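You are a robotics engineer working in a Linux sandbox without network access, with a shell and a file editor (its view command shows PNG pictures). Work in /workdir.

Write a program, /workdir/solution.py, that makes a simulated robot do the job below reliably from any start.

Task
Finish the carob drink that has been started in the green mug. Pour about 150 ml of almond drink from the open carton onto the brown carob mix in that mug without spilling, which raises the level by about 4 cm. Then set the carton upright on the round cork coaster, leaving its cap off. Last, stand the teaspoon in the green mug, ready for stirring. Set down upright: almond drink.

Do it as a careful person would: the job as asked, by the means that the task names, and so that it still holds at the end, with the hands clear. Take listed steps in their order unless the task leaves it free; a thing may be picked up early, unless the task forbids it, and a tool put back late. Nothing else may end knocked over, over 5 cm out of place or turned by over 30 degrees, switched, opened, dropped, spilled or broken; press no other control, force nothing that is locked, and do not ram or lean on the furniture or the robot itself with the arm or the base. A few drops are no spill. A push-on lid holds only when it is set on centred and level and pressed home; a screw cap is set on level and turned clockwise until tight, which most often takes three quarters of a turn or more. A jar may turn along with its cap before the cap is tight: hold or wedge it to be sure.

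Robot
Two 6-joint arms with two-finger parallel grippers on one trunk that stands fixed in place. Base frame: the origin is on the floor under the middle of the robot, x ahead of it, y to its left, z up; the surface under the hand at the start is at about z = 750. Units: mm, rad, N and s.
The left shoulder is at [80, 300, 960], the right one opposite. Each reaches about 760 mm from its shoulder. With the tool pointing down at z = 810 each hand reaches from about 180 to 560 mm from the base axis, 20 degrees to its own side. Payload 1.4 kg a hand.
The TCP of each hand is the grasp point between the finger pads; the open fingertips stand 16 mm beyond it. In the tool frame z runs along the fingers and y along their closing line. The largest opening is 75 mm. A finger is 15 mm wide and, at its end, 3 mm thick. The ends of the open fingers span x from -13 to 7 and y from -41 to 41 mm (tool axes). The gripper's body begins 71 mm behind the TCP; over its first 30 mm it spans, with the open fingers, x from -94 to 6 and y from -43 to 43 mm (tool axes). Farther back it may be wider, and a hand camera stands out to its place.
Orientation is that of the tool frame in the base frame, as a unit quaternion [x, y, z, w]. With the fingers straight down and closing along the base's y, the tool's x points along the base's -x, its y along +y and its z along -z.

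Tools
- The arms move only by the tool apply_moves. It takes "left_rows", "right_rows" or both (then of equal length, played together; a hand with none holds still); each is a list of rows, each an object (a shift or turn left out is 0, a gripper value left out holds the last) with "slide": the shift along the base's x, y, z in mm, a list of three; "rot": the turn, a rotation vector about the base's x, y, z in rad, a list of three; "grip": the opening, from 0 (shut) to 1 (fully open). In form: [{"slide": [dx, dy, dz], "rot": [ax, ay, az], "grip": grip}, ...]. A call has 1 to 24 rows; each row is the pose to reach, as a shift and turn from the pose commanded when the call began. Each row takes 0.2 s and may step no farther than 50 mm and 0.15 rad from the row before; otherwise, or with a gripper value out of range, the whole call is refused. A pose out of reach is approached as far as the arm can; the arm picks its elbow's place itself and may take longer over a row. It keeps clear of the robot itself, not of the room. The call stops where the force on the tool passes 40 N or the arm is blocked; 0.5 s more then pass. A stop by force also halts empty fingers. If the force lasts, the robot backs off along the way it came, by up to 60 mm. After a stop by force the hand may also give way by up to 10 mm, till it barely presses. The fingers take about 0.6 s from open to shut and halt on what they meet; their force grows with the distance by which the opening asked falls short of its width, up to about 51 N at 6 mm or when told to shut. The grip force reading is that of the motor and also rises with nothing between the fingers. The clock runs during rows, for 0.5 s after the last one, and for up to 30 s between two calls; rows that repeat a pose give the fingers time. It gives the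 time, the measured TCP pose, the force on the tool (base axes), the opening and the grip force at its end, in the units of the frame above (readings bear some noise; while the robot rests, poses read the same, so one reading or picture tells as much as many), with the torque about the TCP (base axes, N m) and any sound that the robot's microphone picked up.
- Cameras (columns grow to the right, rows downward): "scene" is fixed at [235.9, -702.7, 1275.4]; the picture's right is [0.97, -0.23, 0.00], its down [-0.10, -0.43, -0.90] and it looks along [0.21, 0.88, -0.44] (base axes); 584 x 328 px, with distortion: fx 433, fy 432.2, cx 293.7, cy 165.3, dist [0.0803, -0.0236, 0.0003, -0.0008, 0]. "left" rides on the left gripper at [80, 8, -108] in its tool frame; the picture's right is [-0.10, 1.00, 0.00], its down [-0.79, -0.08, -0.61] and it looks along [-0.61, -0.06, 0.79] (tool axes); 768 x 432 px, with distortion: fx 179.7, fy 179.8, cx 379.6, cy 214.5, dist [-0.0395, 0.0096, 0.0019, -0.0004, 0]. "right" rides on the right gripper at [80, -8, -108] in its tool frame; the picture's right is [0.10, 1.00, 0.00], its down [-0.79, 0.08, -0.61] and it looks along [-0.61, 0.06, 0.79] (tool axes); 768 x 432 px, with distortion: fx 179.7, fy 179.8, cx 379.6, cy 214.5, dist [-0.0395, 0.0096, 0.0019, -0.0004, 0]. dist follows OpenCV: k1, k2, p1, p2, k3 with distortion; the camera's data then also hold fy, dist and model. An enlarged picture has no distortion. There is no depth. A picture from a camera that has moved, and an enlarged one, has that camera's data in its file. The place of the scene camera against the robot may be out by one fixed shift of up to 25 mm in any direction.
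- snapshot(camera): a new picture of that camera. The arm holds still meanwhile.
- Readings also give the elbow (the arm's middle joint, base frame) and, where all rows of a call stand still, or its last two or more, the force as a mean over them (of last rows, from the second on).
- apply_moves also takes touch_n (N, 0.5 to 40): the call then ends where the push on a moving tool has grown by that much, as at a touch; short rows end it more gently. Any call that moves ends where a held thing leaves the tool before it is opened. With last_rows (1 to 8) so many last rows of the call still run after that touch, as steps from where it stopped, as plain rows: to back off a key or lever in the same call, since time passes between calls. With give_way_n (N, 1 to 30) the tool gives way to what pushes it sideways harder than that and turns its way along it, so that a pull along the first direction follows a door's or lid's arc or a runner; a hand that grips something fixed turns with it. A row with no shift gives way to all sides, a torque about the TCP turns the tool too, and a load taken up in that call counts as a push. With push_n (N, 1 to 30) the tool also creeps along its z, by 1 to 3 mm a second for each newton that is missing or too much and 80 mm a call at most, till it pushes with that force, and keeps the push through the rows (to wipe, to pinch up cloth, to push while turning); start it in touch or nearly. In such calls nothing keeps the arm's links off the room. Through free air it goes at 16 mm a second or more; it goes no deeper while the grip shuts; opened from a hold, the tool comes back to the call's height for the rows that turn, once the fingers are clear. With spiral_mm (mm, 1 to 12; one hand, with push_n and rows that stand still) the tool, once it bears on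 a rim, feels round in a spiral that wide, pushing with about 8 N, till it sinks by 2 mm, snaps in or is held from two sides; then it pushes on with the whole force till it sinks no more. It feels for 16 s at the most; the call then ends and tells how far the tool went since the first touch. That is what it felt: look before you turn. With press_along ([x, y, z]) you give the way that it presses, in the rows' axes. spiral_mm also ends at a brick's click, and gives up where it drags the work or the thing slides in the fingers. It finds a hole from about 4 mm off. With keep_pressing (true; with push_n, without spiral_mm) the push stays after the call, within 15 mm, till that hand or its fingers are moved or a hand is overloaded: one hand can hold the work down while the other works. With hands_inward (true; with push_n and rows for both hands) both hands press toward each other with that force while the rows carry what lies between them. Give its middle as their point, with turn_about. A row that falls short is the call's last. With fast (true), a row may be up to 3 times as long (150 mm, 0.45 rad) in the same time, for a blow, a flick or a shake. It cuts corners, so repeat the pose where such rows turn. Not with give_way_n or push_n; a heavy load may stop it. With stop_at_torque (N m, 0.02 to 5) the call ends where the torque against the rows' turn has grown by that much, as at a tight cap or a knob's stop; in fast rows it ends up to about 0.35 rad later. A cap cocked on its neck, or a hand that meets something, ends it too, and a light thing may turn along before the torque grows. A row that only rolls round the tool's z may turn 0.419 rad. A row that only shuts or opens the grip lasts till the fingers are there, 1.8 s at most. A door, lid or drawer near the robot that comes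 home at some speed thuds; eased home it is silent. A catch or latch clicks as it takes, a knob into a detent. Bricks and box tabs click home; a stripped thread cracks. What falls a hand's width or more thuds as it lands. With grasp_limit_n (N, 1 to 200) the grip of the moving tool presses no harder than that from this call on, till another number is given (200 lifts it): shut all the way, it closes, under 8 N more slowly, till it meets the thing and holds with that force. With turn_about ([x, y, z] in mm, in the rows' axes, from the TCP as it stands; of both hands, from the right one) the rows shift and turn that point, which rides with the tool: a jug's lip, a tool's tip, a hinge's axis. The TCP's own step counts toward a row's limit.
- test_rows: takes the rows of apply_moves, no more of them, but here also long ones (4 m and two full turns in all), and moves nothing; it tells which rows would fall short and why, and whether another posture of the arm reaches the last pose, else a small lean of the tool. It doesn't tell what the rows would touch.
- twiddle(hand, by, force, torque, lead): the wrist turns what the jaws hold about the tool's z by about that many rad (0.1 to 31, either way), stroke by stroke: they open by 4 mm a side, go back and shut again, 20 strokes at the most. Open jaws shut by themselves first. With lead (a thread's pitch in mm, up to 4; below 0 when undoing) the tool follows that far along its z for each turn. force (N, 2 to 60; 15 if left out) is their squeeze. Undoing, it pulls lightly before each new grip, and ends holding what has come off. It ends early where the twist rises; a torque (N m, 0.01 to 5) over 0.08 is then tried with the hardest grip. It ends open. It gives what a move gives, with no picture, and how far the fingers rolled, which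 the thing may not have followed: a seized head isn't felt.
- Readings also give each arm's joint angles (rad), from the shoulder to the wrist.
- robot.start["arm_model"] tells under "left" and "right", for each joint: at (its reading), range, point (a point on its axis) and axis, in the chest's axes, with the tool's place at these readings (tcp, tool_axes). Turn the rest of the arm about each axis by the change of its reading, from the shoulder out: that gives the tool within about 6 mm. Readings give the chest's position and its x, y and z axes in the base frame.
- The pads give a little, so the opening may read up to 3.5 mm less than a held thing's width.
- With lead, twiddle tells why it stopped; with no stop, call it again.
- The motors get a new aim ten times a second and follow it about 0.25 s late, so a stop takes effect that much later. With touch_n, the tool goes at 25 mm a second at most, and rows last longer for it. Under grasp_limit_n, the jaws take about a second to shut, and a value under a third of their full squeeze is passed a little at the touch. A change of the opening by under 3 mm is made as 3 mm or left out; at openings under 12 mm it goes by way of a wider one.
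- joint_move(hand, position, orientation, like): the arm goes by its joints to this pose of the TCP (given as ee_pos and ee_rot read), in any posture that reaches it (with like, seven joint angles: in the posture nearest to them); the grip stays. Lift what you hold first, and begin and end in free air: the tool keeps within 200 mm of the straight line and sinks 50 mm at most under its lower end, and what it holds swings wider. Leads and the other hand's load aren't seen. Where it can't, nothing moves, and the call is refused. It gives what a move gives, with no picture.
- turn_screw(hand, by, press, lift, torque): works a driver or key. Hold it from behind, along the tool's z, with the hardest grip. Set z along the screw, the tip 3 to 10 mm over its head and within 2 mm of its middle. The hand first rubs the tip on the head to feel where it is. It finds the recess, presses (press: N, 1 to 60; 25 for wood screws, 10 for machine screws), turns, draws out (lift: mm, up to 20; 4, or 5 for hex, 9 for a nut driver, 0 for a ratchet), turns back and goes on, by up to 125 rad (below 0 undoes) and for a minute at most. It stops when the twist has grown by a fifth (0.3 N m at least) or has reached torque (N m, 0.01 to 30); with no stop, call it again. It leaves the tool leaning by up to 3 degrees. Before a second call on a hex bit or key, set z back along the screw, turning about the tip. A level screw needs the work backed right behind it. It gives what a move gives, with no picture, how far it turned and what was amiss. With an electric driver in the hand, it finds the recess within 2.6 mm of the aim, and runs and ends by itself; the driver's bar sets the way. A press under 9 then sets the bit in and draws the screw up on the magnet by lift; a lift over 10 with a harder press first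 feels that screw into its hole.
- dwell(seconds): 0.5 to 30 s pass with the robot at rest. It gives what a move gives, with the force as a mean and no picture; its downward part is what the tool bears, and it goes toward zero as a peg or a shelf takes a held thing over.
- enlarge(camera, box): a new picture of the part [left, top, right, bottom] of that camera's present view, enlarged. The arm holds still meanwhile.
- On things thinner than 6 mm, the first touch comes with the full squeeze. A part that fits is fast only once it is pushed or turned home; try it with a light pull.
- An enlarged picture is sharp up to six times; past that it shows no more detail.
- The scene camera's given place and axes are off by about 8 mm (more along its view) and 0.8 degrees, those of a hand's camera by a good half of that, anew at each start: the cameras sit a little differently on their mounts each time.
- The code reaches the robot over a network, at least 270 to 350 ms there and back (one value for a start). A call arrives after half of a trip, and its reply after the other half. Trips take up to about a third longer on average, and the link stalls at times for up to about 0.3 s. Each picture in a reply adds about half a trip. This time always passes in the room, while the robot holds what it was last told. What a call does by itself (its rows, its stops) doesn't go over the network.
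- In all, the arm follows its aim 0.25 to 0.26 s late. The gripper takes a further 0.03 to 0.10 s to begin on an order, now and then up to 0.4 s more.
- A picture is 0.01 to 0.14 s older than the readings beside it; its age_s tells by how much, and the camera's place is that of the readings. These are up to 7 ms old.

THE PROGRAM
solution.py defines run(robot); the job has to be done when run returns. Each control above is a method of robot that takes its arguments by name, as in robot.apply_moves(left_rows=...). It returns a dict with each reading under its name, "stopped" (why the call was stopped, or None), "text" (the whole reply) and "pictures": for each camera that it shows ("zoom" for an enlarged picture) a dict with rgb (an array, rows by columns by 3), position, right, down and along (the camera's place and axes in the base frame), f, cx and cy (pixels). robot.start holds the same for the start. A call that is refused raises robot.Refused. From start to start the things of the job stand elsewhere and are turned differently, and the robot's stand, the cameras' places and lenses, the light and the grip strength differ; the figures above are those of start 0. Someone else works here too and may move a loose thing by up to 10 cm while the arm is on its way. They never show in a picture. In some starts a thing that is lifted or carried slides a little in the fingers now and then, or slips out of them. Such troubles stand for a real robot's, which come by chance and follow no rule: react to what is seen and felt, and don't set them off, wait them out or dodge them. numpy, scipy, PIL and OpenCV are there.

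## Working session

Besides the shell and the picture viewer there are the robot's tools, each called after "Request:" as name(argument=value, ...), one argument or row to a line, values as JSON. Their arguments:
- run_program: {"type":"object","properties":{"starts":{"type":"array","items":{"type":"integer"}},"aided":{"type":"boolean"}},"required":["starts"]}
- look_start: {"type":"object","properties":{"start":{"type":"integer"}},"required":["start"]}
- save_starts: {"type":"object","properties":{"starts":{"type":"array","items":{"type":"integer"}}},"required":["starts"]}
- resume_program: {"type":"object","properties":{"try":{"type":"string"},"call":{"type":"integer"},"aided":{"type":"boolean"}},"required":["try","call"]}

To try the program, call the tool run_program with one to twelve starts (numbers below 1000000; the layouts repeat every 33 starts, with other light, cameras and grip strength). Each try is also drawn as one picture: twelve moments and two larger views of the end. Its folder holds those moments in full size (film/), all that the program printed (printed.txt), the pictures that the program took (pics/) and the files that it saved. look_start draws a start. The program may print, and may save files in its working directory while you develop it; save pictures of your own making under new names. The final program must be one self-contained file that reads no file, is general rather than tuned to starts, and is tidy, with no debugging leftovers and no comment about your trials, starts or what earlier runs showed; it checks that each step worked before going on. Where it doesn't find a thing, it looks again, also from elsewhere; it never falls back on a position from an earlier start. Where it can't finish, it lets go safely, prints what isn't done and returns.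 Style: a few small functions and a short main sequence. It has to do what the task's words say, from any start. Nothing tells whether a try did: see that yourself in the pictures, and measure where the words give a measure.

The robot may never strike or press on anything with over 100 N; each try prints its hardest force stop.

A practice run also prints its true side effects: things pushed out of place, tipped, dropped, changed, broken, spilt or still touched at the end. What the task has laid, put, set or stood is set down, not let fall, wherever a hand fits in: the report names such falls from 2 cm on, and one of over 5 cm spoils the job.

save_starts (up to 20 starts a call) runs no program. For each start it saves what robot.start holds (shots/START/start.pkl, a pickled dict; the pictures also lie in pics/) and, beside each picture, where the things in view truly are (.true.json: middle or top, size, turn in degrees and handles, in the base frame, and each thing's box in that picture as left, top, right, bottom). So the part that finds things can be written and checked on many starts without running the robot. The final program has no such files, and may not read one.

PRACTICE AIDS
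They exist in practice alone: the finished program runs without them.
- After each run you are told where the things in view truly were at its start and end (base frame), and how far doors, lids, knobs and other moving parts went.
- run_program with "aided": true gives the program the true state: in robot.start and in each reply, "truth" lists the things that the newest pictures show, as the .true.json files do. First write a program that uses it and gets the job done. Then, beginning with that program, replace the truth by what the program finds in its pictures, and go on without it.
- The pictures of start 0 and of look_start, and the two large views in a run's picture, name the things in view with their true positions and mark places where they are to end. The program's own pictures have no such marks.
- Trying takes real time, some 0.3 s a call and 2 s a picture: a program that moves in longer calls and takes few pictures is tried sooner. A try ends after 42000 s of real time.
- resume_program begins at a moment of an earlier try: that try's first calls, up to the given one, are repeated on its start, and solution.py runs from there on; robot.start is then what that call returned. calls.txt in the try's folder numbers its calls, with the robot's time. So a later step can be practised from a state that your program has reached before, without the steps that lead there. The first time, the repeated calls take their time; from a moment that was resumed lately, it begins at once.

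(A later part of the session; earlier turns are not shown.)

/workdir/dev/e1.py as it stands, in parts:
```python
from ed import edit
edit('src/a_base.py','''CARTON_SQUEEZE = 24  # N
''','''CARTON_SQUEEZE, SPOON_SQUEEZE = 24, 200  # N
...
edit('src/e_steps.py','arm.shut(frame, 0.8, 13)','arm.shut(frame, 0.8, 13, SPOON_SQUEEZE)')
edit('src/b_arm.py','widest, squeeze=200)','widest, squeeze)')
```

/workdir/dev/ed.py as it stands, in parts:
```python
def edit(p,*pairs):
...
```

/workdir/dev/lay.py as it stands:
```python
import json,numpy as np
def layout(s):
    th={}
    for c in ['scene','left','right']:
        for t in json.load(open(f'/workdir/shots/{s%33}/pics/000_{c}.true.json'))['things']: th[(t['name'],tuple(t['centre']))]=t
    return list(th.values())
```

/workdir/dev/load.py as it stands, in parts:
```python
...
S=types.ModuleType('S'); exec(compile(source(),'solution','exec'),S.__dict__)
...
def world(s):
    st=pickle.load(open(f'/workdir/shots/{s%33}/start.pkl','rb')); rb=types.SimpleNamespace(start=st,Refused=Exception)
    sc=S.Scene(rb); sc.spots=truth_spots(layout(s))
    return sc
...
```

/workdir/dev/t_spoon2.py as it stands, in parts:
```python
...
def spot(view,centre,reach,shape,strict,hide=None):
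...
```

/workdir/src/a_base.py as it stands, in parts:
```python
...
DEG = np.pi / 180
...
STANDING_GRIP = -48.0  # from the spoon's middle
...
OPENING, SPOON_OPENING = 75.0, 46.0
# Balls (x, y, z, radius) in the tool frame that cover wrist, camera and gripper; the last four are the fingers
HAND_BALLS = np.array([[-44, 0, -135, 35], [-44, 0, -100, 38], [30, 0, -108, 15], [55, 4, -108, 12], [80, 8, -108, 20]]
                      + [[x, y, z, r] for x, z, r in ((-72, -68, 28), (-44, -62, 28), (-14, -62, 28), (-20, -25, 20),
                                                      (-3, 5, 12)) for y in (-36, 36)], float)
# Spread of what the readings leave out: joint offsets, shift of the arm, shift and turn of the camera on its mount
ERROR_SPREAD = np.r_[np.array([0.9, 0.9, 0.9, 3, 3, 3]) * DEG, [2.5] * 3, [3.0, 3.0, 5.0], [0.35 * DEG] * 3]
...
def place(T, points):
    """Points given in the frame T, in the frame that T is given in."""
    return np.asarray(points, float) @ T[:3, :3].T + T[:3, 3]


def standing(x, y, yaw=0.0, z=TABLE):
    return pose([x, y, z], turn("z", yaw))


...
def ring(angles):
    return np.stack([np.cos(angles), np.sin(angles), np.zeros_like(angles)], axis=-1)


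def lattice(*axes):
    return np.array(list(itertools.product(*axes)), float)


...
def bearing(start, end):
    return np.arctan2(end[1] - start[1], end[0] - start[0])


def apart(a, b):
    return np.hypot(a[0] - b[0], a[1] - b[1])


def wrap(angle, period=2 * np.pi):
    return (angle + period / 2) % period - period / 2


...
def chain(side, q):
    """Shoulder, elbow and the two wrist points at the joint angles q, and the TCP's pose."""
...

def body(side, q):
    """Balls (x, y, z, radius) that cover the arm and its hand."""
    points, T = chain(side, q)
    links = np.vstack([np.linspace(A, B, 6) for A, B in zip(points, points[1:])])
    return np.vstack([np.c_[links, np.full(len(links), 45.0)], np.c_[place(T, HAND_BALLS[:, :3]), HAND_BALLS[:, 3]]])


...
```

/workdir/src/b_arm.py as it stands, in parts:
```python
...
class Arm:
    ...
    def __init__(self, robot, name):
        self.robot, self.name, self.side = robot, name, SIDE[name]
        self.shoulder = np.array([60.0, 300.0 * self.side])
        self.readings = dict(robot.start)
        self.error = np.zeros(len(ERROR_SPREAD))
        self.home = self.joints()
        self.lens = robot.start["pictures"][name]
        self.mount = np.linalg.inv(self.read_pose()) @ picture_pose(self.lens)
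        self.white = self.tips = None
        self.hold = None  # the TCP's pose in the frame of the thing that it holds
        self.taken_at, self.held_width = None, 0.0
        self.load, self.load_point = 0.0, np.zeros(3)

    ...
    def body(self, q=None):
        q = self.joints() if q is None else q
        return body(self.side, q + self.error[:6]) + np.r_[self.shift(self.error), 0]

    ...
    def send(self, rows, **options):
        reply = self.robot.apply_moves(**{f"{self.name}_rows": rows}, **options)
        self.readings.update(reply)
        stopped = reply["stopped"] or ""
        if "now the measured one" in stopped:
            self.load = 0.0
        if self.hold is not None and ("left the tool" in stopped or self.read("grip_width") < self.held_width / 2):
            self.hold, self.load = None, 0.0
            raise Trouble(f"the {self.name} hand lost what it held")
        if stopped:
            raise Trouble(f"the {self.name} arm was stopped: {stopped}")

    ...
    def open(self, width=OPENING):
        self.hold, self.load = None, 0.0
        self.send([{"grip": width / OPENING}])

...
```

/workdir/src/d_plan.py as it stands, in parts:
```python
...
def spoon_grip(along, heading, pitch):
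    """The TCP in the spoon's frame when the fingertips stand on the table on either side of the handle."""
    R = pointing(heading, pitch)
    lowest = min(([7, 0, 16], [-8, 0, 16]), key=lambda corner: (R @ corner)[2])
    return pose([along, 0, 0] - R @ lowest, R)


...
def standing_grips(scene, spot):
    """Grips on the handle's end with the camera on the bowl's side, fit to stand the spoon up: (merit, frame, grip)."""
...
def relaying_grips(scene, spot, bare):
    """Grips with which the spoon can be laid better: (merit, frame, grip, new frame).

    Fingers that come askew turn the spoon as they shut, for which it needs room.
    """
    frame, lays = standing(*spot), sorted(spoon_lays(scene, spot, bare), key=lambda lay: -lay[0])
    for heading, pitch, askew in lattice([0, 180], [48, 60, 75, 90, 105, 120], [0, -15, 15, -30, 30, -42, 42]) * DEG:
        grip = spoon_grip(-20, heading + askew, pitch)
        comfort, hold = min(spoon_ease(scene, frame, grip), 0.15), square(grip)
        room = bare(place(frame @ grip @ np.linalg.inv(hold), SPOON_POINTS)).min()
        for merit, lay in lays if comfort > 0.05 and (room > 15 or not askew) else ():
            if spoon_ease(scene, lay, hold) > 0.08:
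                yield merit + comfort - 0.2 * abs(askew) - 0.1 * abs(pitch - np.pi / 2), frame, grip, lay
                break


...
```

```bash
cd /workdir; cat dev/harness.py dev/spoons.py dev/xs.py dev/pics.py dev/load.py dev/ed.py; ls runs | tail -40
```

```text
import pickle, os, traceback
np.set_printoptions(precision=0, suppress=True, linewidth=200)
NAMES = {'carton': 'almond drink carton', 'mug': 'mug', 'coaster': 'coaster', 'spoon': 'teaspoon'}
REC = None
def say(*a, key=False):
    line = ' '.join([f'[{REC.n()}]'] + [str(x) for x in a]); REC.lines.append(line)
    if key: print(line[:260])
class Rec:
    def __init__(s, robot, base=0):
        s._r = robot; s.start = robot.start; s.Refused = robot.Refused; s.log = [('start', {}, robot.start)]; s.truth = {}; s._t(robot.start); s.base = base; s.lines = []; s.states = {}; s.scene = None; s.marks = {}
    def n(s): return s.base + len(s.log) - 1
    def _t(s, r):
        for t in r.get('truth') or []: s.truth[t['name']] = t
    def __getattr__(s, n):
        def f(**kw):
            if s.scene: s.marks[s.n() + 1] = snapshot_state(s.scene)
            r = getattr(s._r, n)(**kw); s.log.append((n, kw, r)); s._t(r)
            if r.get('stopped'): say('!! stopped', r['stopped'][:75], key=s.base == 0)
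            for k in r:
                if 'reach' in k or 'short' in k or 'sound' in k or 'hear' in k: say('!!', k, r[k], key=True)
            return r
        return f
    def save(s):
        open('trace.txt', 'w').write('\n'.join(s.lines) + '\n'); pickle.dump((s.states, s.marks, s.base), open('states.pkl', 'wb'))
        if type(s._r).__name__ != 'Replay': pickle.dump(s.log, open('log.pkl', 'wb'))
def true_spot(name):
    t = REC.truth.get(NAMES[name])
    if t is None: return None
    a = np.radians(t['yaw']); c = np.array(t['centre'][:2])
    return np.r_[c - (18.5 * np.array([np.cos(a), np.sin(a)]) if name == 'mug' else 0), a]
def versus(name, spot):
    t = true_spot(name)
    if t is None or spot is None: return ''
    return f'err {(spot - t)[:2]}' + (f' {np.degrees(wrap(spot[2] - t[2], np.pi if name == "carton" else 2 * np.pi)):.0f}deg' if name in ('carton', 'spoon') else '')
def held(arm, name):
    t = REC.truth.get(NAMES[name])
    if arm.hold is None: return ''
    E = arm.held_pose(); o = f'tilt {np.degrees(np.arccos(E[2, 2])):.1f} load {arm.load:.1f} w {arm.read("grip_width"):.1f}'
    if t is None: return o
    d = t['centre'] - place(E, [0, 0, 101.5 if name == 'carton' else 7])
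    return o + f' | true-est own {d @ E[:3, :3]} tilt {t["tilt"]}'
def snapshot_state(scene):
    return dict(spots=dict(scene.spots), rest={k: v for k, v in scene.__dict__.items() if k not in ('left', 'right', 'arms', 'spots', 'first_view')}, arms={a.name: {k: v for k, v in a.__dict__.items() if k not in ('robot', 'readings') and not isinstance(v, View)} for a in scene.arms})
def traced(name, after=None, key=False, state=False):
    f = globals()[name]
    def g(*a, **k):
        if state: say('>', name, f't={REC.log[-1][2].get("clock", "")}')
        try: r = f(*a, **k)
        except Trouble as e: say(name, 'raised', e); raise
        if after: say(name, after(r, *a, **k), key=key)
        return r
    g.__name__ = name; globals()[name] = g
    for k, v in STEPS.items():
        if v is f: STEPS[k] = g
exec(open('/workdir/dev/traces.py').read())
_Scene = Scene
class Scene(_Scene):
    def __init__(s, robot):
        _Scene.__init__(s, robot); REC.scene = s
_run = run
def run(robot):
    global REC
    REC = Rec(robot)
    try:
        if robot.start['clock'] > 1 and open('/workdir/dev/resume.txt').read().startswith('-'):
            number, call, code = open('/workdir/dev/resume.txt').read().split(None, 2); REC.base = int(call)
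            REC.start = pickle.load(open(f'/workdir/shots/{number[1:]}/start.pkl', 'rb')); scene = Scene(REC)
            for a in scene.arms: a.readings = dict(robot.start)
            exec(code, globals(), dict(scene=scene, robot=REC))
        elif robot.start['clock'] > 1:
            name, call, *code = open('/workdir/dev/resume.txt').read().split(None, 2); REC.base = int(call)
            states, marks, _ = pickle.load(open(f'/workdir/runs/{name}/states.pkl', 'rb')); st = marks[int(call) + 1]
            if states:
                old = pickle.loads(states[max(k for k in states if k <= int(call))]); old['spots'] = st['spots']
                for n in SIDE: old['arms'][n].update(st['arms'][n])
                st = old
            scene = _Scene.__new__(Scene); scene.__dict__.update({'weight': USUAL_WEIGHT, 'wet_tilt': 0.0, 'handle': np.zeros(2), **st['rest']}); scene.spots = st['spots']; scene.arms = []
            for n in SIDE:
                a = Arm.__new__(Arm); a.__dict__.update(st['arms'][n]); a.robot, a.readings = REC, dict(robot.start); scene.arms.append(a)
            scene.left, scene.right = scene.arms; REC.scene = scene
            exec(code[0], globals(), dict(scene=scene, robot=REC))
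        else: _run(REC)
    except Exception: print(traceback.format_exc()[-400:])
    finally: REC.save()
import glob,sys,re,numpy as np
for f in sorted(glob.glob(f'../runs/{sys.argv[1]}*/trace.txt')):
    o=[]; slides=0; last=0; off=''
    for l in open(f):
        p=l.split()+['']*3; n=p[0][1:-1]
        if p[1]=='grasp_carton': last=0
        if p[1]=='slid_hold':
            d=99 if p[2]=='False' else abs(float(re.findall(r'-?\d+\.',l.split('slid_hold')[1])[2]))
            slides+=d-last>1.5; last=d
        if 'left hand lost' in l and 'pour_drink' in l: slides+=1
        if p[1]=='touch_down' and p[2]=='off': off=re.findall(r'-?\d+',l.split('off')[1])[-1]
        if p[1]=='grasp_spoon' and p[2]!='raised':
            z=[float(x) for x in re.findall(r'-?\d+\.',l.split(' z ')[1].split(']')[0])]
            o.append(f"{n}:{'ok' if p[2]=='True' else 'MISS'}({z[0]:.0f},{z[1]:.0f}) w{p[-4]} d{off}")
        if p[1]=='lay_spoon': o[-1]+=' laid'
        if 'stopped in row' in l and p[1]=='!!' and 'right' in l: o.append(f"{'LOST' if 'left the tool' in l else 'FORCE'}@{n}r{p[6]}")
    print(f.split('/')[2][-3:],f'carton slides {slides} |',' | '.join(o))

def inhand(arm, tag):
    v = arm.look(box=[270, 40, 490, 260]); t = [t for t in REC.log[-1][2].get('truth') or [] if t['name'] == 'teaspoon']
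    s = f'{tag} w{arm.read("grip_width"):.1f}'
    if t: s += f' d{(t[0]["centre"] - place(arm.held_pose(), [0, 0, 7])) @ arm.held_pose()[:3, :3]} tilt {t[0]["tilt"]}/{np.degrees(np.arccos(arm.held_pose()[2, 2])):.0f}'
    return s
def cycle(scene):
    arm = scene.right; o = scene.o
    opts = list(standing_grips(scene, scene.spots['spoon'])) if scene.known else []
    scene.known = False
    if opts:
        frame, grip = best(opts, 'x'); got = grasp_spoon(scene, frame, grip); arm.move(over_spoon(frame @ grip))
        if not got: o.append('MISS'); return
    else: take_spoon(scene)
    o.append(f'w{arm.held_width}')
    q = arm.joints(); heading = bearing(arm.shoulder, (420, -200))
    arm.swing(arm.solve(above(spoon_in_mug(np.array([420, -200, 0]), heading) @ arm.hold, 110)))
    o.append(inhand(arm, 'up'))
    lay = max(((min(m for m, _, _ in standing_grips(scene, (390, -220, y))) if len(list(standing_grips(scene, (390, -220, y)))) == 3 else -1) + min(spoon_ease(scene, standing(390, -220, y), arm.hold), .2), y) for y in np.arange(0, 360, 15) * DEG)[1]
    arm.swing(arm.solve(above(standing(390, -220, lay) @ arm.hold, 90)))
    lay_spoon(scene, standing(390, -220, lay)); scene.known = True; o.append('OK')
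def experiment(scene):
    global STANDING_GRIP, SPOON_SQUEEZE
    scene.known = False
    for k in range(ROUNDS * len(VARIANTS)):
        STANDING_GRIP, SPOON_SQUEEZE = VARIANTS[k % len(VARIANTS)]; scene.o = []
        try: cycle(scene)
        except (Trouble, REC.Refused) as e:
            scene.o.append('!' + str(e)[:40])
            try: let_go(scene)
            except Trouble as e: print('let go', e); return
        print(f'[{REC.n()}]', STANDING_GRIP, SPOON_SQUEEZE, *scene.o)
VARIANTS = [(-48., 200), (-34., 200), (-48., 15), (-34., 15)]; ROUNDS = 3
STEPS = {'a': STEPS['finding the things'], 'b': experiment}
_say = say
def say(*a, key=False): _say(*a)
import sys,glob,pickle; sys.path.insert(0,'/workdir/dev')
from mont import mont
run=glob.glob(f'/workdir/runs/{sys.argv[1]}*')[0]; log=pickle.load(open(run+'/log.pkl','rb')); base=pickle.load(open(run+'/states.pkl','rb'))[2]
F={i:r['pictures']['zoom']['rgb'][...,::-1] for i,(n,kw,r) in enumerate(log,base) if n=='enlarge'}
sel=[]
for part in sys.argv[2].split(','):
    a,*b=part.split('-'); sel+=[i for i in F if int(a)<=i<=int(b[0] if b else a)]
crop=eval(sys.argv[5]) if len(sys.argv)>5 else (0,0,768,435)
mont([F[i][crop[1]:crop[3],crop[0]:crop[2]].copy() for i in sel],'/workdir/dev/m.png',int(sys.argv[3]) if len(sys.argv)>3 else 3,sel,float(sys.argv[4]) if len(sys.argv)>4 else 0.6)
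import glob,pickle,sys,types,numpy as np
sys.path.insert(0,'/workdir/dev')
def source(extra=''): return ''.join(open(f).read() for f in sorted(glob.glob('/workdir/src/[a-y]_*.py')))+extra
S=types.ModuleType('S'); exec(compile(source(),'solution','exec'),S.__dict__)
from lay import layout
def truth_spots(truth):
    d={t['name']:t for t in truth}; o={}
    if 'mug' in d:
        t=d['mug']; a=np.radians(t['yaw']); o['mug']=np.array([t['centre'][0]-18.5*np.cos(a),t['centre'][1]-18.5*np.sin(a),0])
    if 'coaster' in d: o['coaster']=np.array(d['coaster']['centre'][:2]+[0.])
    if 'almond drink carton' in d: t=d['almond drink carton']; o['carton']=np.array(t['centre'][:2]+[np.radians(t['yaw'])])
    if 'teaspoon' in d: t=d['teaspoon']; o['spoon']=np.array(t['centre'][:2]+[np.radians(t['yaw'])])
    return o
def old_views(run):
    s=int(run.split('start')[1]); log=pickle.load(open(run+'/log.pkl','rb'))
    st=pickle.load(open(f'/workdir/shots/{s%33}/start.pkl','rb')); rb=types.SimpleNamespace(start=st)
    arms={h:S.Arm(rb,h) for h in S.SIDE}; V=[]; tr={}
    for e in log:
        a=arms[e['cam']]; a.readings.update(e['r']); v=S.View(a,e['pic']); v.tag=e['tag']; V.append(v)
        for t in e['truth'] or []: tr[t['name']]=t
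    return arms,V,truth_spots(tr.values())
def arms_from(state,start):
    st=pickle.load(open(state,'rb')); arms={}
    for n in S.SIDE:
        a=S.Arm.__new__(S.Arm); a.name,a.side,a.readings,a.tips,a.load,a.load_point=n,S.SIDE[n],dict(start),None,0,np.zeros(3); a.__dict__.update(st['arms'][n]); arms[n]=a
    return arms,st['stands']
def replay(run,state):
    log=pickle.load(open(run+'/log.pkl','rb')); arms,stands=arms_from(state,log[0][2]); V={}; clock=0
    for i,(n,kw,r) in enumerate(log):
        clock=r.get('clock',clock)
        for a in arms.values(): a.readings.update({k:v for k,v in r.items() if k!='pictures'})
        if n=='enlarge' and kw['camera'] in arms:
            v=V[i]=S.View(arms[kw['camera']],r['pictures']['zoom']); v.clock=clock; v.truth=r.get('truth'); v.joints={h:a.joints() for h,a in arms.items()}
    return arms,stands,V
def plot(series,path='/workdir/dev/m.png',size=(500,1200)):
    import cv2
    im=np.full(size+(3,),255,np.uint8); X=np.concatenate([s[0] for s in series]); Y=np.concatenate([s[1] for s in series]); x0,x1,y0,y1=X.min(),X.max(),np.nanmin(Y),np.nanmax(Y)
    f=lambda x,y:np.c_[40+(x-x0)/(x1-x0)*(size[1]-60),size[0]-25-(y-y0)/(y1-y0)*(size[0]-40)].astype(np.int32)
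    for x in np.linspace(x0,x1,11): p=f(np.array([x]),np.array([y0]))[0]; cv2.line(im,(p[0],0),tuple(p),(220,220,220)); cv2.putText(im,f'{x:.3g}',(p[0]-10,size[0]-8),0,0.4,(0,0,0))
    for y in np.linspace(y0,y1,6): p=f(np.array([x0]),np.array([y]))[0]; cv2.line(im,(size[1],p[1]),tuple(p),(220,220,220)); cv2.putText(im,f'{y:.3g}',(0,p[1]),0,0.4,(0,0,0))
    for k,(x,y) in enumerate(series):
        c=cv2.applyColorMap(np.uint8([[255*k/max(len(series)-1,1)]]),cv2.COLORMAP_JET)[0,0]*0.8; ok=~np.isnan(y); cv2.polylines(im,[f(x[ok],y[ok])],False,c.tolist(),1,cv2.LINE_AA)
    if path: cv2.imwrite(path,im)
    return im
def world(s):
    st=pickle.load(open(f'/workdir/shots/{s%33}/start.pkl','rb')); rb=types.SimpleNamespace(start=st,Refused=Exception)
    sc=S.Scene(rb); sc.spots=truth_spots(layout(s))
    return sc
def views(run,lo=0,hi=10**9):
    import glob
    run=glob.glob(f'/workdir/runs/{run}*')[0]; log=pickle.load(open(run+'/log.pkl','rb')); states,marks,base=pickle.load(open(run+'/states.pkl','rb'))
    st=pickle.loads(states[max(states)]) if states else marks[max(marks)]; read=dict(log[0][2]); V={}; P={}; truth={}
    for i,(n,kw,r) in enumerate(log,base):
        read.update({k:v for k,v in r.items() if k!='pictures'})
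        for t in r.get('truth') or []: truth[t['name']]=t
        if not lo<=i<=hi or i not in marks: continue
        arms={}
        for h in S.SIDE:
            a=S.Arm.__new__(S.Arm); a.__dict__.update(st['arms'][h]); a.readings=dict(read); a.__dict__.update({k:v for k,v in marks[i]['arms'][h].items() if v is not None or k!='white'}); arms[h]=a
        P[i]=types.SimpleNamespace(name=n,kw=kw,r=r,arms=arms,spots=marks[i]['spots'],truth=dict(truth),true=truth_spots(truth.values()))
        if n=='enlarge' and kw['camera'] in arms: V[i]=S.View(arms[kw['camera']],r['pictures']['zoom']); V[i].p=P[i]
    return V,P
def edit(p,*pairs):
    p='/workdir/'+p; s=open(p).read()
    for a,b in zip(pairs[::2],pairs[1::2]):
        if isinstance(a,tuple):
            i=s.index(a[0]); j=s.index(a[1],i+1) if a[1] else len(s); s=s[:i]+b+s[j:]
        else:
            assert a in s,a; s=s.replace(a,b)
    open(p,'w').write(s)
033_start115
033_start123
033_start129
034_start107
036_start107
037_start107
038_start107
039_start107
040_start107
041_start107
042_start107
043_start129
044_start140
044_start154
044_start175
044_start197
044_start213
044_start228
045_start231
045_start232
045_start233
045_start234
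045_start235
045_start236
045_start237
045_start238
045_start240
045_start242
045_start243
045_start244
048_start377
048_start379
048_start380
048_start381
048_start382
048_start383
048_start384
048_start386
049_start232
049_start386
```

```bash
cd /workdir/dev; python3 spoons.py 04 | cut -c1-420; sed -n '/> stand_spoon/,$p' ../runs/048_start380/trace.txt | cut -c1-200 | head -120; ls ../runs/048_start380 ../runs/048_start380/film
```

```text
107 carton slides 1 | 
107 carton slides 1 | 
107 carton slides 2 | 
129 carton slides 0 | 223:ok(-50,0) w6.6 d-2 laid | 247:ok(34,-0) w7.3 d-2
140 carton slides 2 | 143:ok(0,0) w5.6 d-4 laid | 169:ok(34,-0) w7.2 d-5
154 carton slides 0 | 110:MISS(17,-0) w0.0 d-4 | 124:MISS(17,-0) w0.0 d6 | 140:ok(17,-0) w7.4 d-5
175 carton slides 0 | 134:ok(50,0) w5.9 d3 laid | 157:ok(34,-0) w7.4 d-4 | LOST@158r4 | LOST@180r4 | 202:ok(34,-0) w7.0 d-3
197 carton slides 0 | 129:MISS(-26,0) w0.0 d7 | 164:ok(-26,0) w6.0 d-3 laid | 189:ok(34,-0) w7.3 d-3
213 carton slides 0 | 104:ok(-26,0) w5.8 d4 laid | 129:ok(34,-0) w7.5 d-5
228 carton slides 1 | 107:ok(-50,0) w5.7 d-5 laid | 131:ok(34,-0) w7.3 d-4
231 carton slides 0 | 138:ok(34,-0) w7.6 d-5
232 carton slides 2 | 164:ok(0,0) w5.8 d-5 laid | 191:ok(34,-0) w7.4 d-5 | LOST@192r4 | 215:ok(34,-0) w7.0 d-5 | LOST@220r22 | 243:ok(-26,0) w6.6 d-5 laid | 271:ok(34,-0) w8.2 d-5 | LOST@272r5 | 305:ok(17,-0) w8.0 d-5
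233 carton slides 1 | 109:MISS(0,0) w0.0 d-2 | 125:ok(0,0) w5.7 d-1 laid | 153:ok(34,-0) w7.2 d-2
234 carton slides 0 | 151:ok(34,-0) w7.3 d-1
235 carton slides 2 | 137:ok(34,-0) w7.0 d-3
236 carton slides 0 | 145:ok(-0,0) w6.8 d-4 laid | 171:ok(34,-0) w7.4 d-4
237 carton slides 0 | 102:ok(0,0) w6.0 d1 laid | 128:ok(34,-0) w7.0 d-0
238 carton slides 0 | 111:ok(-26,0) w6.6 d-8 laid | 134:ok(34,-0) w7.5 d-7
240 carton slides 0 | 116:ok(17,-0) w7.2 d-3
242 carton slides 1 | 184:ok(17,-0) w7.3 d-4
243 carton slides 6 | 220:ok(26,0) w5.6 d-3 laid | 246:ok(34,-0) w7.1 d-3
244 carton slides 0 | 112:ok(-26,0) w6.5 d-5 laid | 135:ok(34,-0) w7.2 d-5
377 carton slides 4 | 139:ok(-26,0) w6.5 d-7 laid | 169:ok(34,-0) w7.4 d-8
379 carton slides 0 | 113:ok(34,-0) w7.2 d-6
380 carton slides 1 | 115:MISS(50,0) w0.0 d-3 | 134:MISS(50,45) w0.0 d-2 | 153:ok(58,33) w1.4 d-1 laid | 183:ok(67,0) w5.9 d-2 laid | 213:ok(50,0) w5.9 d-2 laid | 239:ok(34,-0) w7.0 d-2 | LOST@244r6 | 279:ok(58,-33) w1.7 d-2 laid | 301:ok(25,-7) w2.0 d-2 laid | 322:ok(34,-0) w7.0 d-2 | LOST@323r4 | 346:ok(34,-0) w7.0 d-3 | LOST@351r15
381 carton slides 0 | 110:MISS(50,0) w0.0 d-5 | 129:ok(50,0) w6.2 d-6 laid | 153:ok(34,-0) w7.1 d-6
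382 carton slides 1 | 108:ok(34,-0) w7.3 d-2
383 carton slides 0 | 109:ok(-0,0) w6.9 d-4 laid | 136:ok(34,-0) w7.2 d-4
384 carton slides 0 | 130:MISS(17,-0) w0.0 d-6 | 147:ok(34,-0) w6.8 d-4
386 carton slides 1 | 110:MISS(50,-0) w0.0 d-3 | 126:ok(0,0) w2.0 d-0 laid | FORCE@152r1 | 175:ok(50,-0) w7.3 d-2 | LOST@176r3 | 199:ok(34,-0) w7.2 d-2 | LOST@204r11 | 227:ok(17,-0) w8.2 d-2
232 carton slides 0 | 45:ok(0,0) w1.8 d-6 laid | 74:ok(0,0) w5.6 d-6 | LOST@75r6 laid | 97:ok(34,-0) w6.6 d-6 laid | 126:ok(34,-0) w8.2 d-7 laid | 154:ok(34,-0) w6.7 d-7 | 180:ok(-26,0) w6.7 d-6 laid | 202:ok(34,-0) w8.2 d-5 laid | 230:ok(34,-0) w7.7 d-7 laid | 260:ok(34,-0) w8.3 d-8 laid | 288:ok(34,-0) w8.2 d-7 | LOST@289r5 | 302:MISS(34,-0) w8.2 d-7 | 310:MISS(34,-0) w8.2 d-7 | 318:MISS(34,-0) w8.2 d-7 | 326:MISS(
386 carton slides 0 | 46:MISS(50,-0) w0.0 d-3 | 84:ok(0,0) w6.0 d-2 laid | 110:ok(34,-0) w6.8 d-3 laid | 137:ok(34,-0) w7.7 d-4 laid | 163:ok(34,-0) w7.2 d-4 laid | 190:ok(34,-0) w7.3 d-4 laid | 217:ok(34,-0) w6.7 d-5 laid | 243:ok(34,-0) w7.7 d-4 laid | 269:ok(34,-0) w6.9 d-4 | 293:ok(-26,0) w1.6 d-5 laid | 320:ok(17,-0) w7.5 d-4 | LOST@321r4 | 343:ok(17,-0) w6.9 d-4 laid | 369:ok(34,-0) w7.6 d-4 laid | 395:ok(34,-0
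[95] > stand_spoon t=
[96] > take_spoon t=169.5
[98] sight right mug [497.   4.] 
[98] handle_offset -118.0
[100] spoon score 0.77
[100] sight right spoon [ 610. -230.] 
[102] spoon score 0.92
[102] sight right spoon [ 614. -227.] 
[105] spoon score 0.90
[105] sight right spoon [ 614. -223.] 
[112] touch_down off [ 1. -0. -3.]
[115] grasp_spoon False z [ 50.   0. -87.] w 0.0
[118] spoon score 0.71
[118] sight right spoon [ 654. -148.] 
[120] spoon score 0.85
[120] sight right spoon [ 656. -143.] 
[123] spoon score 0.83
[123] sight right spoon [ 653. -140.] 
[131] touch_down off [ 2.  1. -2.]
[134] grasp_spoon False z [ 50.  45. -74.] w 0.0
[137] spoon score 0.76
[137] sight right spoon [ 680. -100.] 
[139] spoon score 0.80
[139] sight right spoon [ 686. -103.] 
[142] spoon score 0.81
[142] sight right spoon [682. -94.] 
[151] touch_down off [ 1.  1. -1.]
[153] grasp_spoon True z [ 58.  33. -74.] w 1.4
[163] touch_down off [ 3. -0. -2.]
[165] lay_spoon [ 592. -103.]
[167] spoon score 0.91
[167] sight right spoon [612. -94.] 
[169] spoon score 0.93
[169] sight right spoon [613. -96.] 
[172] spoon score 0.76
[172] sight right spoon [613. -97.] 
[181] touch_down off [ 2.  2. -2.]
[183] grasp_spoon True z [ 67.   0. -74.] w 5.9
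[193] touch_down off [ 4.  2. -3.]
[195] lay_spoon [ 581. -128.]
[197] spoon score 0.87
[197] sight right spoon [ 584. -129.] 
[199] spoon score 0.93
[199] sight right spoon [ 587. -130.] 
[202] spoon score 0.89
[202] sight right spoon [ 585. -126.] 
[211] touch_down off [-0.  0. -2.]
[213] grasp_spoon True z [ 50.   0. -87.] w 5.9
[221] touch_down off [ 1.  1. -2.]
[223] lay_spoon [ 542. -130.]
[225] spoon score 0.91
[225] sight right spoon [ 542. -120.] 
[227] spoon score 0.94
[227] sight right spoon [ 542. -123.] 
[230] spoon score 0.96
[230] sight right spoon [ 545. -122.] 
[237] touch_down off [-0.  1. -2.]
[239] grasp_spoon True z [ 34.  -0. -94.] w 7.0
[242] sight left mug [496.   7.] 
[242] handle_offset -120.0
[244] !! stopped stopped in row 6 (right hand): the held thing left the tool; the commanded 
[244] !! heard thud
[244] stand_spoon raised the right hand lost what it held
[244] > let_go t=409.6
[248] > stand_spoon t=419.5
[249] > take_spoon t=420.9
[251] sight right mug [498.   5.] 
[251] handle_offset -115.0
[253] spoon score 0.70
[253] sight right spoon [592. -70.] 
[255] spoon score 0.94
[255] sight right spoon [591. -69.] 
[255] take_spoon raised no way was found to grip the spoon
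[255] stand_spoon raised no way was found to grip the spoon
[255] > let_go t=
[259] > stand_spoon t=439.0
[260] > take_spoon t=440.3
[262] sight right mug [498.   4.] 
[262] handle_offset -118.0
[264] spoon score 0.81
[264] sight right spoon [591. -69.] 
[266] spoon score 0.94
[266] sight right spoon [589. -70.] 
[269] spoon score 0.88
[269] sight right spoon [592. -70.] 
[277] touch_down off [-1. -1. -2.]
[279] grasp_spoon True z [ 58. -33. -74.] w 1.7
[283] touch_down off [ 3.  1. 28.]
[285] lay_spoon [ 557. -102.]
[287] spoon score 0.65
[287] sight right spoon [541. -97.] 
[289] spoon score 0.60
[289] sight right spoon [541. -97.] 
[292] spoon score 0.66
[292] sight right spoon [ 548. -102.] 
[299] touch_down off [ 1.  1. -2.]
[301] grasp_spoon True z [ 25.  -7. -97.] w 2.0
[305] touch_down off [ 6.  3. 36.]
[307] lay_spoon [541. -97.]
[309] spoon score 0.71
[309] sight right spoon [ 531. -104.] 
[311] spoon score 0.67
[311] sight right spoon [ 530. -104.] 
[314] spoon score 0.85
[314] sight right spoon [ 531. -104.] 
[320] touch_down off [-1.  1. -2.]
[322] grasp_spoon True z [ 34.  -0. -94.] w 7.0
[323] !! stopped stopped in row 4 (right hand): the held thing left the tool; the commanded 
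[323] take_spoon raised the right hand lost what it held
[323] stand_spoon raised the right hand lost what it held
[323] > let_go t=545.3
[327] > stand_spoon t=553.5
[328] > take_spoon t=554.9
[330] sight right mug [497.   5.] 
[330] handle_offset -115.0
[332] spoon score 0.86
[332] sight right spoon [ 531. -116.] 
[334] spoon score 0.86
[334] sight right spoon [ 531. -119.] 
[337] spoon score 0.93
../runs/048_start380:
calls.txt
film
film.png
log.pkl
pics
printed.txt
solution.py
states.pkl
trace.txt

../runs/048_start380/film:
00_0s.png
01_31s.png
02_80s.png
03_107s.png
04_135s.png
05_169s.png
06_234s.png
07_291s.png
08_361s.png
09_452s.png
10_624s.png
11_722s.png
```

```bash
cd /workdir/dev; python3 - <<'E'
import pickle
log=pickle.load(open('../runs/049_start386/log.pkl','rb'))
for i,(n,kw,r) in enumerate(log[:60]):
    if i<28: continue
    t=[(x['centre'],x['yaw'],x['tilt']) for x in r.get('truth') or [] if x['name']=='teaspoon']
    print(i,n,list(r.get('pictures',{})),r.get('clock'),r.get('right_ee_pos'),r.get('right_grip_width'),t)
E
cat ../runs/049_start386/printed.txt | head -30; head -50 ../runs/049_start386/calls.txt | tail -18 | cut -c1-200
```

```text
28 apply_moves [] 76.4 [474.4, 17.0, 1008.1] 75.0 [([340.0, -144.0, 757.0], 70.0, 0)]
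29 enlarge ['zoom'] None None None [([340.0, -144.0, 757.0], 70.0, 0)]
30 apply_moves [] 79.3 [402.0, -169.1, 915.5] 75.0 [([340.0, -144.0, 757.0], 70.0, 0)]
31 enlarge ['zoom'] None None None [([340.0, -144.0, 757.0], 70.0, 0)]
32 apply_moves [] 82.3 [320.7, -166.8, 919.1] 75.0 [([340.0, -144.0, 757.0], 70.0, 0)]
33 enlarge ['zoom'] None None None [([340.0, -144.0, 757.0], 70.0, 0)]
34 apply_moves [] 84.2 [319.1, -166.3, 918.7] 46.0 [([340.0, -144.0, 757.0], 70.0, 0)]
35 apply_moves [] 89.9 [307.7, -176.6, 892.6] 46.0 [([340.0, -144.0, 757.0], 70.0, 0)]
36 apply_moves [] 91.3 [313.8, -185.3, 889.6] 46.0 [([340.0, -144.0, 757.0], 70.0, 0)]
37 enlarge ['zoom'] None None None [([340.0, -144.0, 757.0], 70.0, 0)]
38 apply_moves [] 94.3 [318.9, -184.1, 781.5] 46.0 [([255.0, -109.0, 757.0], 61.0, 13)]
39 apply_moves [] 95.5 [316.7, -184.6, 774.4] 46.0 [([255.0, -109.0, 757.0], 61.0, 13)]
40 apply_moves [] 96.7 [320.5, -185.3, 769.2] 46.0 [([255.0, -109.0, 757.0], 61.0, 13)]
41 apply_moves [] 97.9 [324.5, -185.0, 764.9] 46.0 [([255.0, -109.0, 757.0], 61.0, 13)]
42 apply_moves [] 99.1 [324.1, -184.8, 764.1] 46.0 [([255.0, -109.0, 757.0], 61.0, 13)]
43 apply_moves [] 100.3 [323.5, -184.2, 763.7] 45.9 [([255.0, -109.0, 757.0], 61.0, 13)]
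44 apply_moves [] 101.5 [317.2, -182.2, 762.7] 0.0 [([255.0, -109.0, 757.0], 61.0, 13)]
45 apply_moves [] 103.1 [334.8, -187.8, 764.5] 46.2 [([255.0, -109.0, 757.0], 61.0, 13)]
46 apply_moves [] 104.7 [312.6, -185.2, 787.3] 46.4 [([255.0, -109.0, 757.0], 61.0, 13)]
47 apply_moves [] 106.3 [315.2, -185.5, 887.8] 46.4 [([255.0, -109.0, 757.0], 61.0, 13)]
48 apply_moves [] 111.8 [305.6, -152.6, 914.8] 46.4 [([255.0, -109.0, 757.0], 61.0, 13)]
49 enlarge ['zoom'] None None None [([255.0, -109.0, 757.0], 61.0, 13)]
50 apply_moves [] 115.0 [245.0, -132.3, 924.3] 46.4 [([255.0, -109.0, 757.0], 61.0, 13)]
51 enlarge ['zoom'] None None None [([255.0, -109.0, 757.0], 61.0, 13)]
52 apply_moves [] 117.2 [244.9, -132.4, 924.2] 46.4 [([255.0, -109.0, 757.0], 61.0, 13)]
53 apply_moves [] 119.2 [245.3, -119.3, 888.3] 46.4 [([255.0, -109.0, 757.0], 61.0, 13)]
54 enlarge ['zoom'] None None None [([255.0, -109.0, 757.0], 61.0, 13)]
55 apply_moves [] 122.0 [254.6, -113.7, 784.7] 46.4 [([255.0, -109.0, 757.0], 61.0, 13)]
56 apply_moves [] 123.3 [250.6, -118.2, 779.2] 46.4 [([255.0, -109.0, 757.0], 61.0, 13)]
57 apply_moves [] 124.5 [251.1, -117.1, 775.3] 46.4 [([255.0, -109.0, 757.0], 61.0, 13)]
58 apply_moves [] 125.8 [251.0, -118.2, 770.0] 46.4 [([255.0, -109.0, 757.0], 61.0, 13)]
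59 apply_moves [] 127.0 [251.0, -117.8, 767.7] 46.4 [([255.0, -109.0, 757.0], 61.0, 13)]
[66] -48.0 200 !the right hand lost what it held
[124] -34.0 200 w6.8 up w6.8 d[ 2. -1.  3.] tilt 82/78 OK
[151] -48.0 15 w7.7 up w7.7 d[ 0. -2.  3.] tilt 83/79 OK
[177] -34.0 15 w7.2 up w7.0 d[-2. -2.  3.] tilt 82/79 OK
[204] -48.0 200 w7.3 up w7.3 d[ 0. -1.  4.] tilt 83/80 OK
[230] -34.0 200 w6.7 up w6.7 d[-2. -2.  4.] tilt 82/79 OK
[256] -48.0 15 w7.7 up w7.6 d[ 1. -2.  3.] tilt 83/79 OK
[275] -34.0 15 w6.9 !the right hand lost what it held
[325] -48.0 200 !the right hand lost what it held
[357] -34.0 200 w6.9 up w6.8 d[ 0. -1.  4.] tilt 81/79 OK
[382] -48.0 15 w7.6 up w7.6 d[ 1. -3.  3.] tilt 81/80 OK
[409] -34.0 15 w7.2 up w7.2 d[-2. -3.  4.] tilt 80/79 OK
k (most recent call last):
  File "solution.py", line 1668, in run
    else: _run(REC)
          ~~~~^^^^^
  File "solution.py", line 1584, in run
    print(f"Done: the level has risen by {scene.level - scene.goal + RISE:.0f} mm, the carton is on the coaster "
                                          ~~~~~~~~~~~~^~~~~~~~~~~~
TypeError: unsupported operand type(s) for -: 'NoneType' and 'NoneType'

33 82.6 s enlarge
34 84.2 s apply_moves
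35 89.9 s apply_moves
36 91.3 s apply_moves
37 91.7 s enlarge
38 94.3 s apply_moves
39 95.5 s apply_moves
40 96.7 s apply_moves
41 97.9 s apply_moves
42 99.1 s apply_moves
43 100.3 s apply_moves
44 101.5 s apply_moves
45 103.1 s apply_moves
46 104.7 s apply_moves
47 106.3 s apply_moves
48 111.8 s apply_moves
49 112.1 s enlarge
50 115.0 s apply_moves
```

View /workdir/runs/048_start380/film.png

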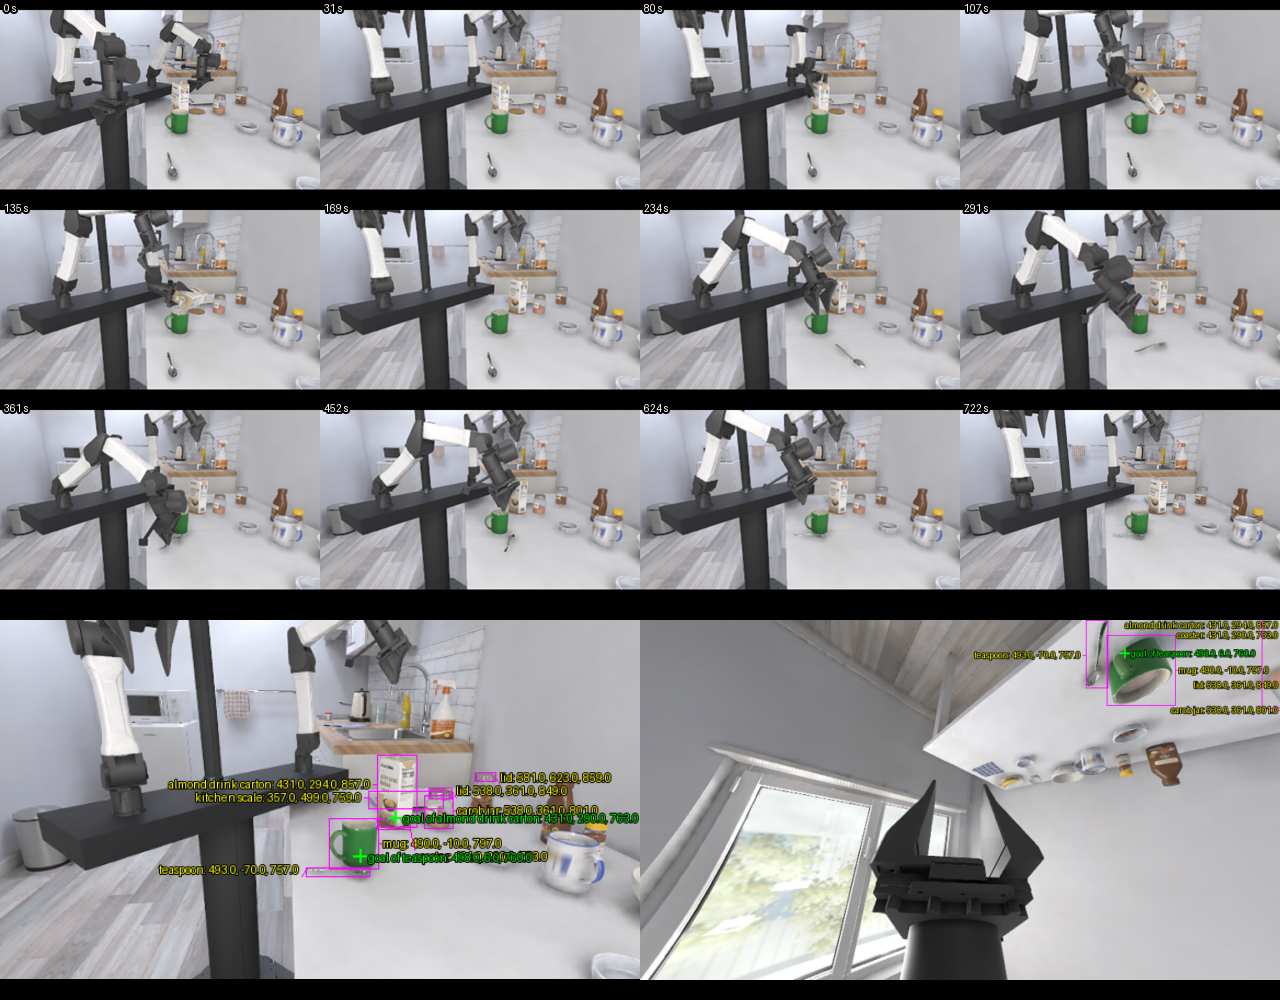

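```bash
cd /workdir/dev; cat > t_near.py <<'E'
from load import *
import time, multiprocessing as mp
def one(k):
    rng=np.random.default_rng(k); s=k%33; sc=world(s); mug=sc.spots['mug']; co=sc.spots['coaster']
    sc.spots['carton']=co.copy()
    t=[t for t in layout(s) if t['name']=='mug'][0]; sc.handle=55*S.ring(np.array(np.radians(t['yaw'])))[:2]
    b=S.bearing(mug,sc.right.shoulder)
    while 1:
        a=b+rng.uniform(-1.7,1.7)+0.5; r=rng.uniform(50,150); spot=np.r_[mug[:2]+r*S.ring(np.array(a))[:2],rng.uniform(-np.pi,np.pi)]
        P=S.place(S.standing(*spot),S.lattice(np.linspace(-70,70,15),[0],[0]))
        if (S.apart(P.T,mug)-np.where(np.arange(15)>9,50,41)).min()>0 and S.apart(P.T,co).min()>55: break
    def bare(p): return np.maximum(np.minimum(np.minimum(S.apart(p.T,mug)-40,S.apart(p.T,co)-50),p[:,0]-250),0)
    t0=time.time()
    if list(S.standing_grips(sc,spot)): res='stand'
    else:
        o=list(S.relaying_grips(sc,spot,bare)); res='relay' if o else 'none'
        if o:
            g=max(o,key=lambda o:o[0])[2]; res+=f' {S.place(g,[0,0,16])[0]:.0f}'
    return k,res,round(r),round(np.degrees(S.wrap(a-b))),round(np.degrees(S.wrap(spot[2]-b-np.pi))),round(S.apart(spot,sc.right.shoulder)),round(time.time()-t0,1)
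if __name__=='__main__':
    with mp.Pool() as p: R=p.map(one,range(int(sys.argv[1])))
    import collections; print(collections.Counter(r[1].split()[0] for r in R), 'time max',max(r[-1] for r in R),'mean',np.mean([r[-1] for r in R]))
    for lo,hi in ((50,80),(80,110),(110,151)): print(lo,hi,collections.Counter(r[1].split()[0] for r in R if lo<=r[2]<hi))
    if len(sys.argv)>2:
        for r in R:
            if r[1]=='none': print(r)
E
nproc; export OMP_NUM_THREADS=1; time python3 t_near.py 120
```

```text
2
Counter({'relay': 61, 'none': 40, 'stand': 19}) time max 1.4 mean 0.5191666666666667
50 80 Counter({'none': 22})
80 110 Counter({'relay': 15, 'none': 14, 'stand': 5})
110 151 Counter({'relay': 46, 'stand': 14, 'none': 4})
real	0m33.472s
user	1m2.583s
sys	0m0.237s
```

```bash
cd /workdir/dev; cp -r ../src src_v6b; python3 - <<'E'
from ed import edit
edit('src/a_base.py',
'''def body(side, q):
    """Balls (x, y, z, radius) that cover the arm and its hand."""
    points, T = chain(side, q)
    links = np.vstack([np.linspace(A, B, 6) for A, B in zip(points, points[1:])])
    return np.vstack([np.c_[links, np.full(len(links), 45.0)], np.c_[place(T, HAND_BALLS[:, :3]), HAND_BALLS[:, 3]]])
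''','''def body(side, q, opening):
    """Balls (x, y, z, radius) that cover the arm and its hand."""
    points, T = chain(side, q)
    links = np.vstack([np.linspace(A, B, 6) for A, B in zip(points, points[1:])])
    hand = np.vstack([WRIST_BALLS, *(JAW_BALLS + [0, y, 0, 0] for y in (1.5 - opening / 2, opening / 2 - 1.5))])
    return np.vstack([np.c_[links, np.full(len(links), 45.0)], np.c_[place(T, hand[:, :3]), hand[:, 3]]])
''',
('# Balls (x, y, z, radius) in the tool frame','# Spread of what'),
'''# Balls (x, y, z, radius) in the tool frame that cover the wrist with the camera, and a shut jaw down to its fingertip
WRIST_BALLS = np.array([[-44, 0, -135, 35], [-44, 0, -100, 38], [30, 0, -108, 15], [55, 4, -108, 12], [80, 8, -108, 20]])
JAW_BALLS = np.array([[-72, 0, -68, 28], [-44, 0, -62, 28], [-14, 0, -62, 28], [-20, 0, -25, 20], [-3, 0, 5, 12]])
''')
edit('src/b_arm.py',
'self.white = self.tips = None\n','self.white = self.tips = None\n        self.opening = OPENING\n',
'body(self.side, q + self.error[:6]) +','body(self.side, q + self.error[:6], self.opening) +',
'''        self.hold, self.load = None, 0.0
        self.send([{"grip": width''','''        self.hold, self.load, self.opening = None, 0.0, width
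        self.send([{"grip": width''')
E
grep -n "fingers\b.*balls\|balls\[:-4\]\|HAND_BALLS" ../src/*.py
```

```text
../src/d_plan.py:48:            worst = min(worst, self.room(balls if fingers else balls[:-4], ignore) / 150)
```

```bash
cd /workdir/dev; python3 - <<'E'
from ed import edit
edit('src/a_base.py',
'''    hand = np.vstack([WRIST_BALLS, *(JAW_BALLS + [0, y, 0, 0] for y in (1.5 - opening / 2, opening / 2 - 1.5))])
''','''    jaws = JAW_BALLS[:, None] + np.outer([-1, 1], [0, opening / 2 - 1.5, 0, 0])
    hand = np.vstack([WRIST_BALLS, *jaws])
''','"""Balls (x, y, z, radius) that cover the arm and its hand."""','"""Balls (x, y, z, radius) that cover the arm and its hand; the last four are the fingers."""')
E
sed -i 's/    sc.spots\[.carton.\]=co.copy()/&; sc.right.opening=S.SPOON_OPENING/' t_near.py; export OMP_NUM_THREADS=1; python3 t_near.py 120
python3 - <<'E'
from ed import edit
edit('src/d_plan.py',
'''    for heading, pitch, askew in lattice([0, 180], [48, 60, 75, 90, 105, 120], [0, -15, 15, -30, 30, -42, 42]) * DEG:
        grip = spoon_grip(-20, heading + askew, pitch)
''','''    angles = lattice([0, 180], [48, 60, 75, 90, 105, 120], [0, -15, 15, -30, 30, -42, 42]) * DEG
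    for along, (heading, pitch, askew) in itertools.product((-20, STANDING_GRIP, 8), angles):
        grip = spoon_grip(along, heading + askew, pitch)
''','''                yield merit + comfort - 0.2 * abs(askew) - 0.1 * abs(pitch - np.pi / 2), frame, grip, lay
''','''                awkward = 0.2 * abs(askew) + 0.1 * abs(pitch - np.pi / 2) + 0.001 * abs(along + 20)
                yield merit + comfort - awkward, frame, grip, lay
''')
E
python3 t_near.py 120 v
```

```text
Counter({'relay': 64, 'none': 36, 'stand': 20}) time max 1.5 mean 0.5091666666666667
50 80 Counter({'none': 22})
80 110 Counter({'relay': 18, 'none': 11, 'stand': 5})
110 151 Counter({'relay': 46, 'stand': 15, 'none': 3})
Counter({'relay': 75, 'none': 25, 'stand': 20}) time max 2.4 mean 0.7274999999999999
50 80 Counter({'none': 19, 'relay': 3})
80 110 Counter({'relay': 23, 'none': 6, 'stand': 5})
110 151 Counter({'relay': 49, 'stand': 15})
(0, 'none', 77, 55, 148, 471, 0.9)
(6, 'none', 84, 36, -90, 482, 1.1)
(9, 'none', 79, 101, 7, 603, 0.4)
(16, 'none', 93, 42, 168, 409, 1.0)
(17, 'none', 66, 96, -14, 546, 0.4)
(20, 'none', 91, 33, 152, 490, 0.8)
(25, 'none', 50, -37, -150, 447, 0.2)
(26, 'none', 73, 27, 167, 452, 1.0)
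(27, 'none', 81, 67, -172, 521, 0.8)
(31, 'none', 57, 107, 7, 556, 0.1)
(42, 'none', 59, 67, 141, 563, 0.1)
(43, 'none', 54, 58, 156, 456, 0.1)
(54, 'none', 59, 44, -59, 439, 0.2)
(72, 'none', 51, 94, -140, 553, 0.1)
(73, 'none', 58, 72, 169, 490, 0.1)
(79, 'none', 59, -62, -165, 416, 0.2)
(80, 'none', 52, 75, 162, 585, 0.1)
(81, 'none', 71, 16, 110, 473, 1.5)
(83, 'none', 84, -9, -126, 452, 1.6)
(86, 'none', 68, 51, -12, 524, 0.6)
(92, 'none', 54, -4, 91, 463, 0.2)
(101, 'none', 86, 115, 72, 662, 0.2)
(113, 'none', 65, -55, -159, 562, 0.4)
(114, 'none', 64, 73, -63, 526, 0.5)
(117, 'none', 66, 102, -4, 507, 0.4)
```

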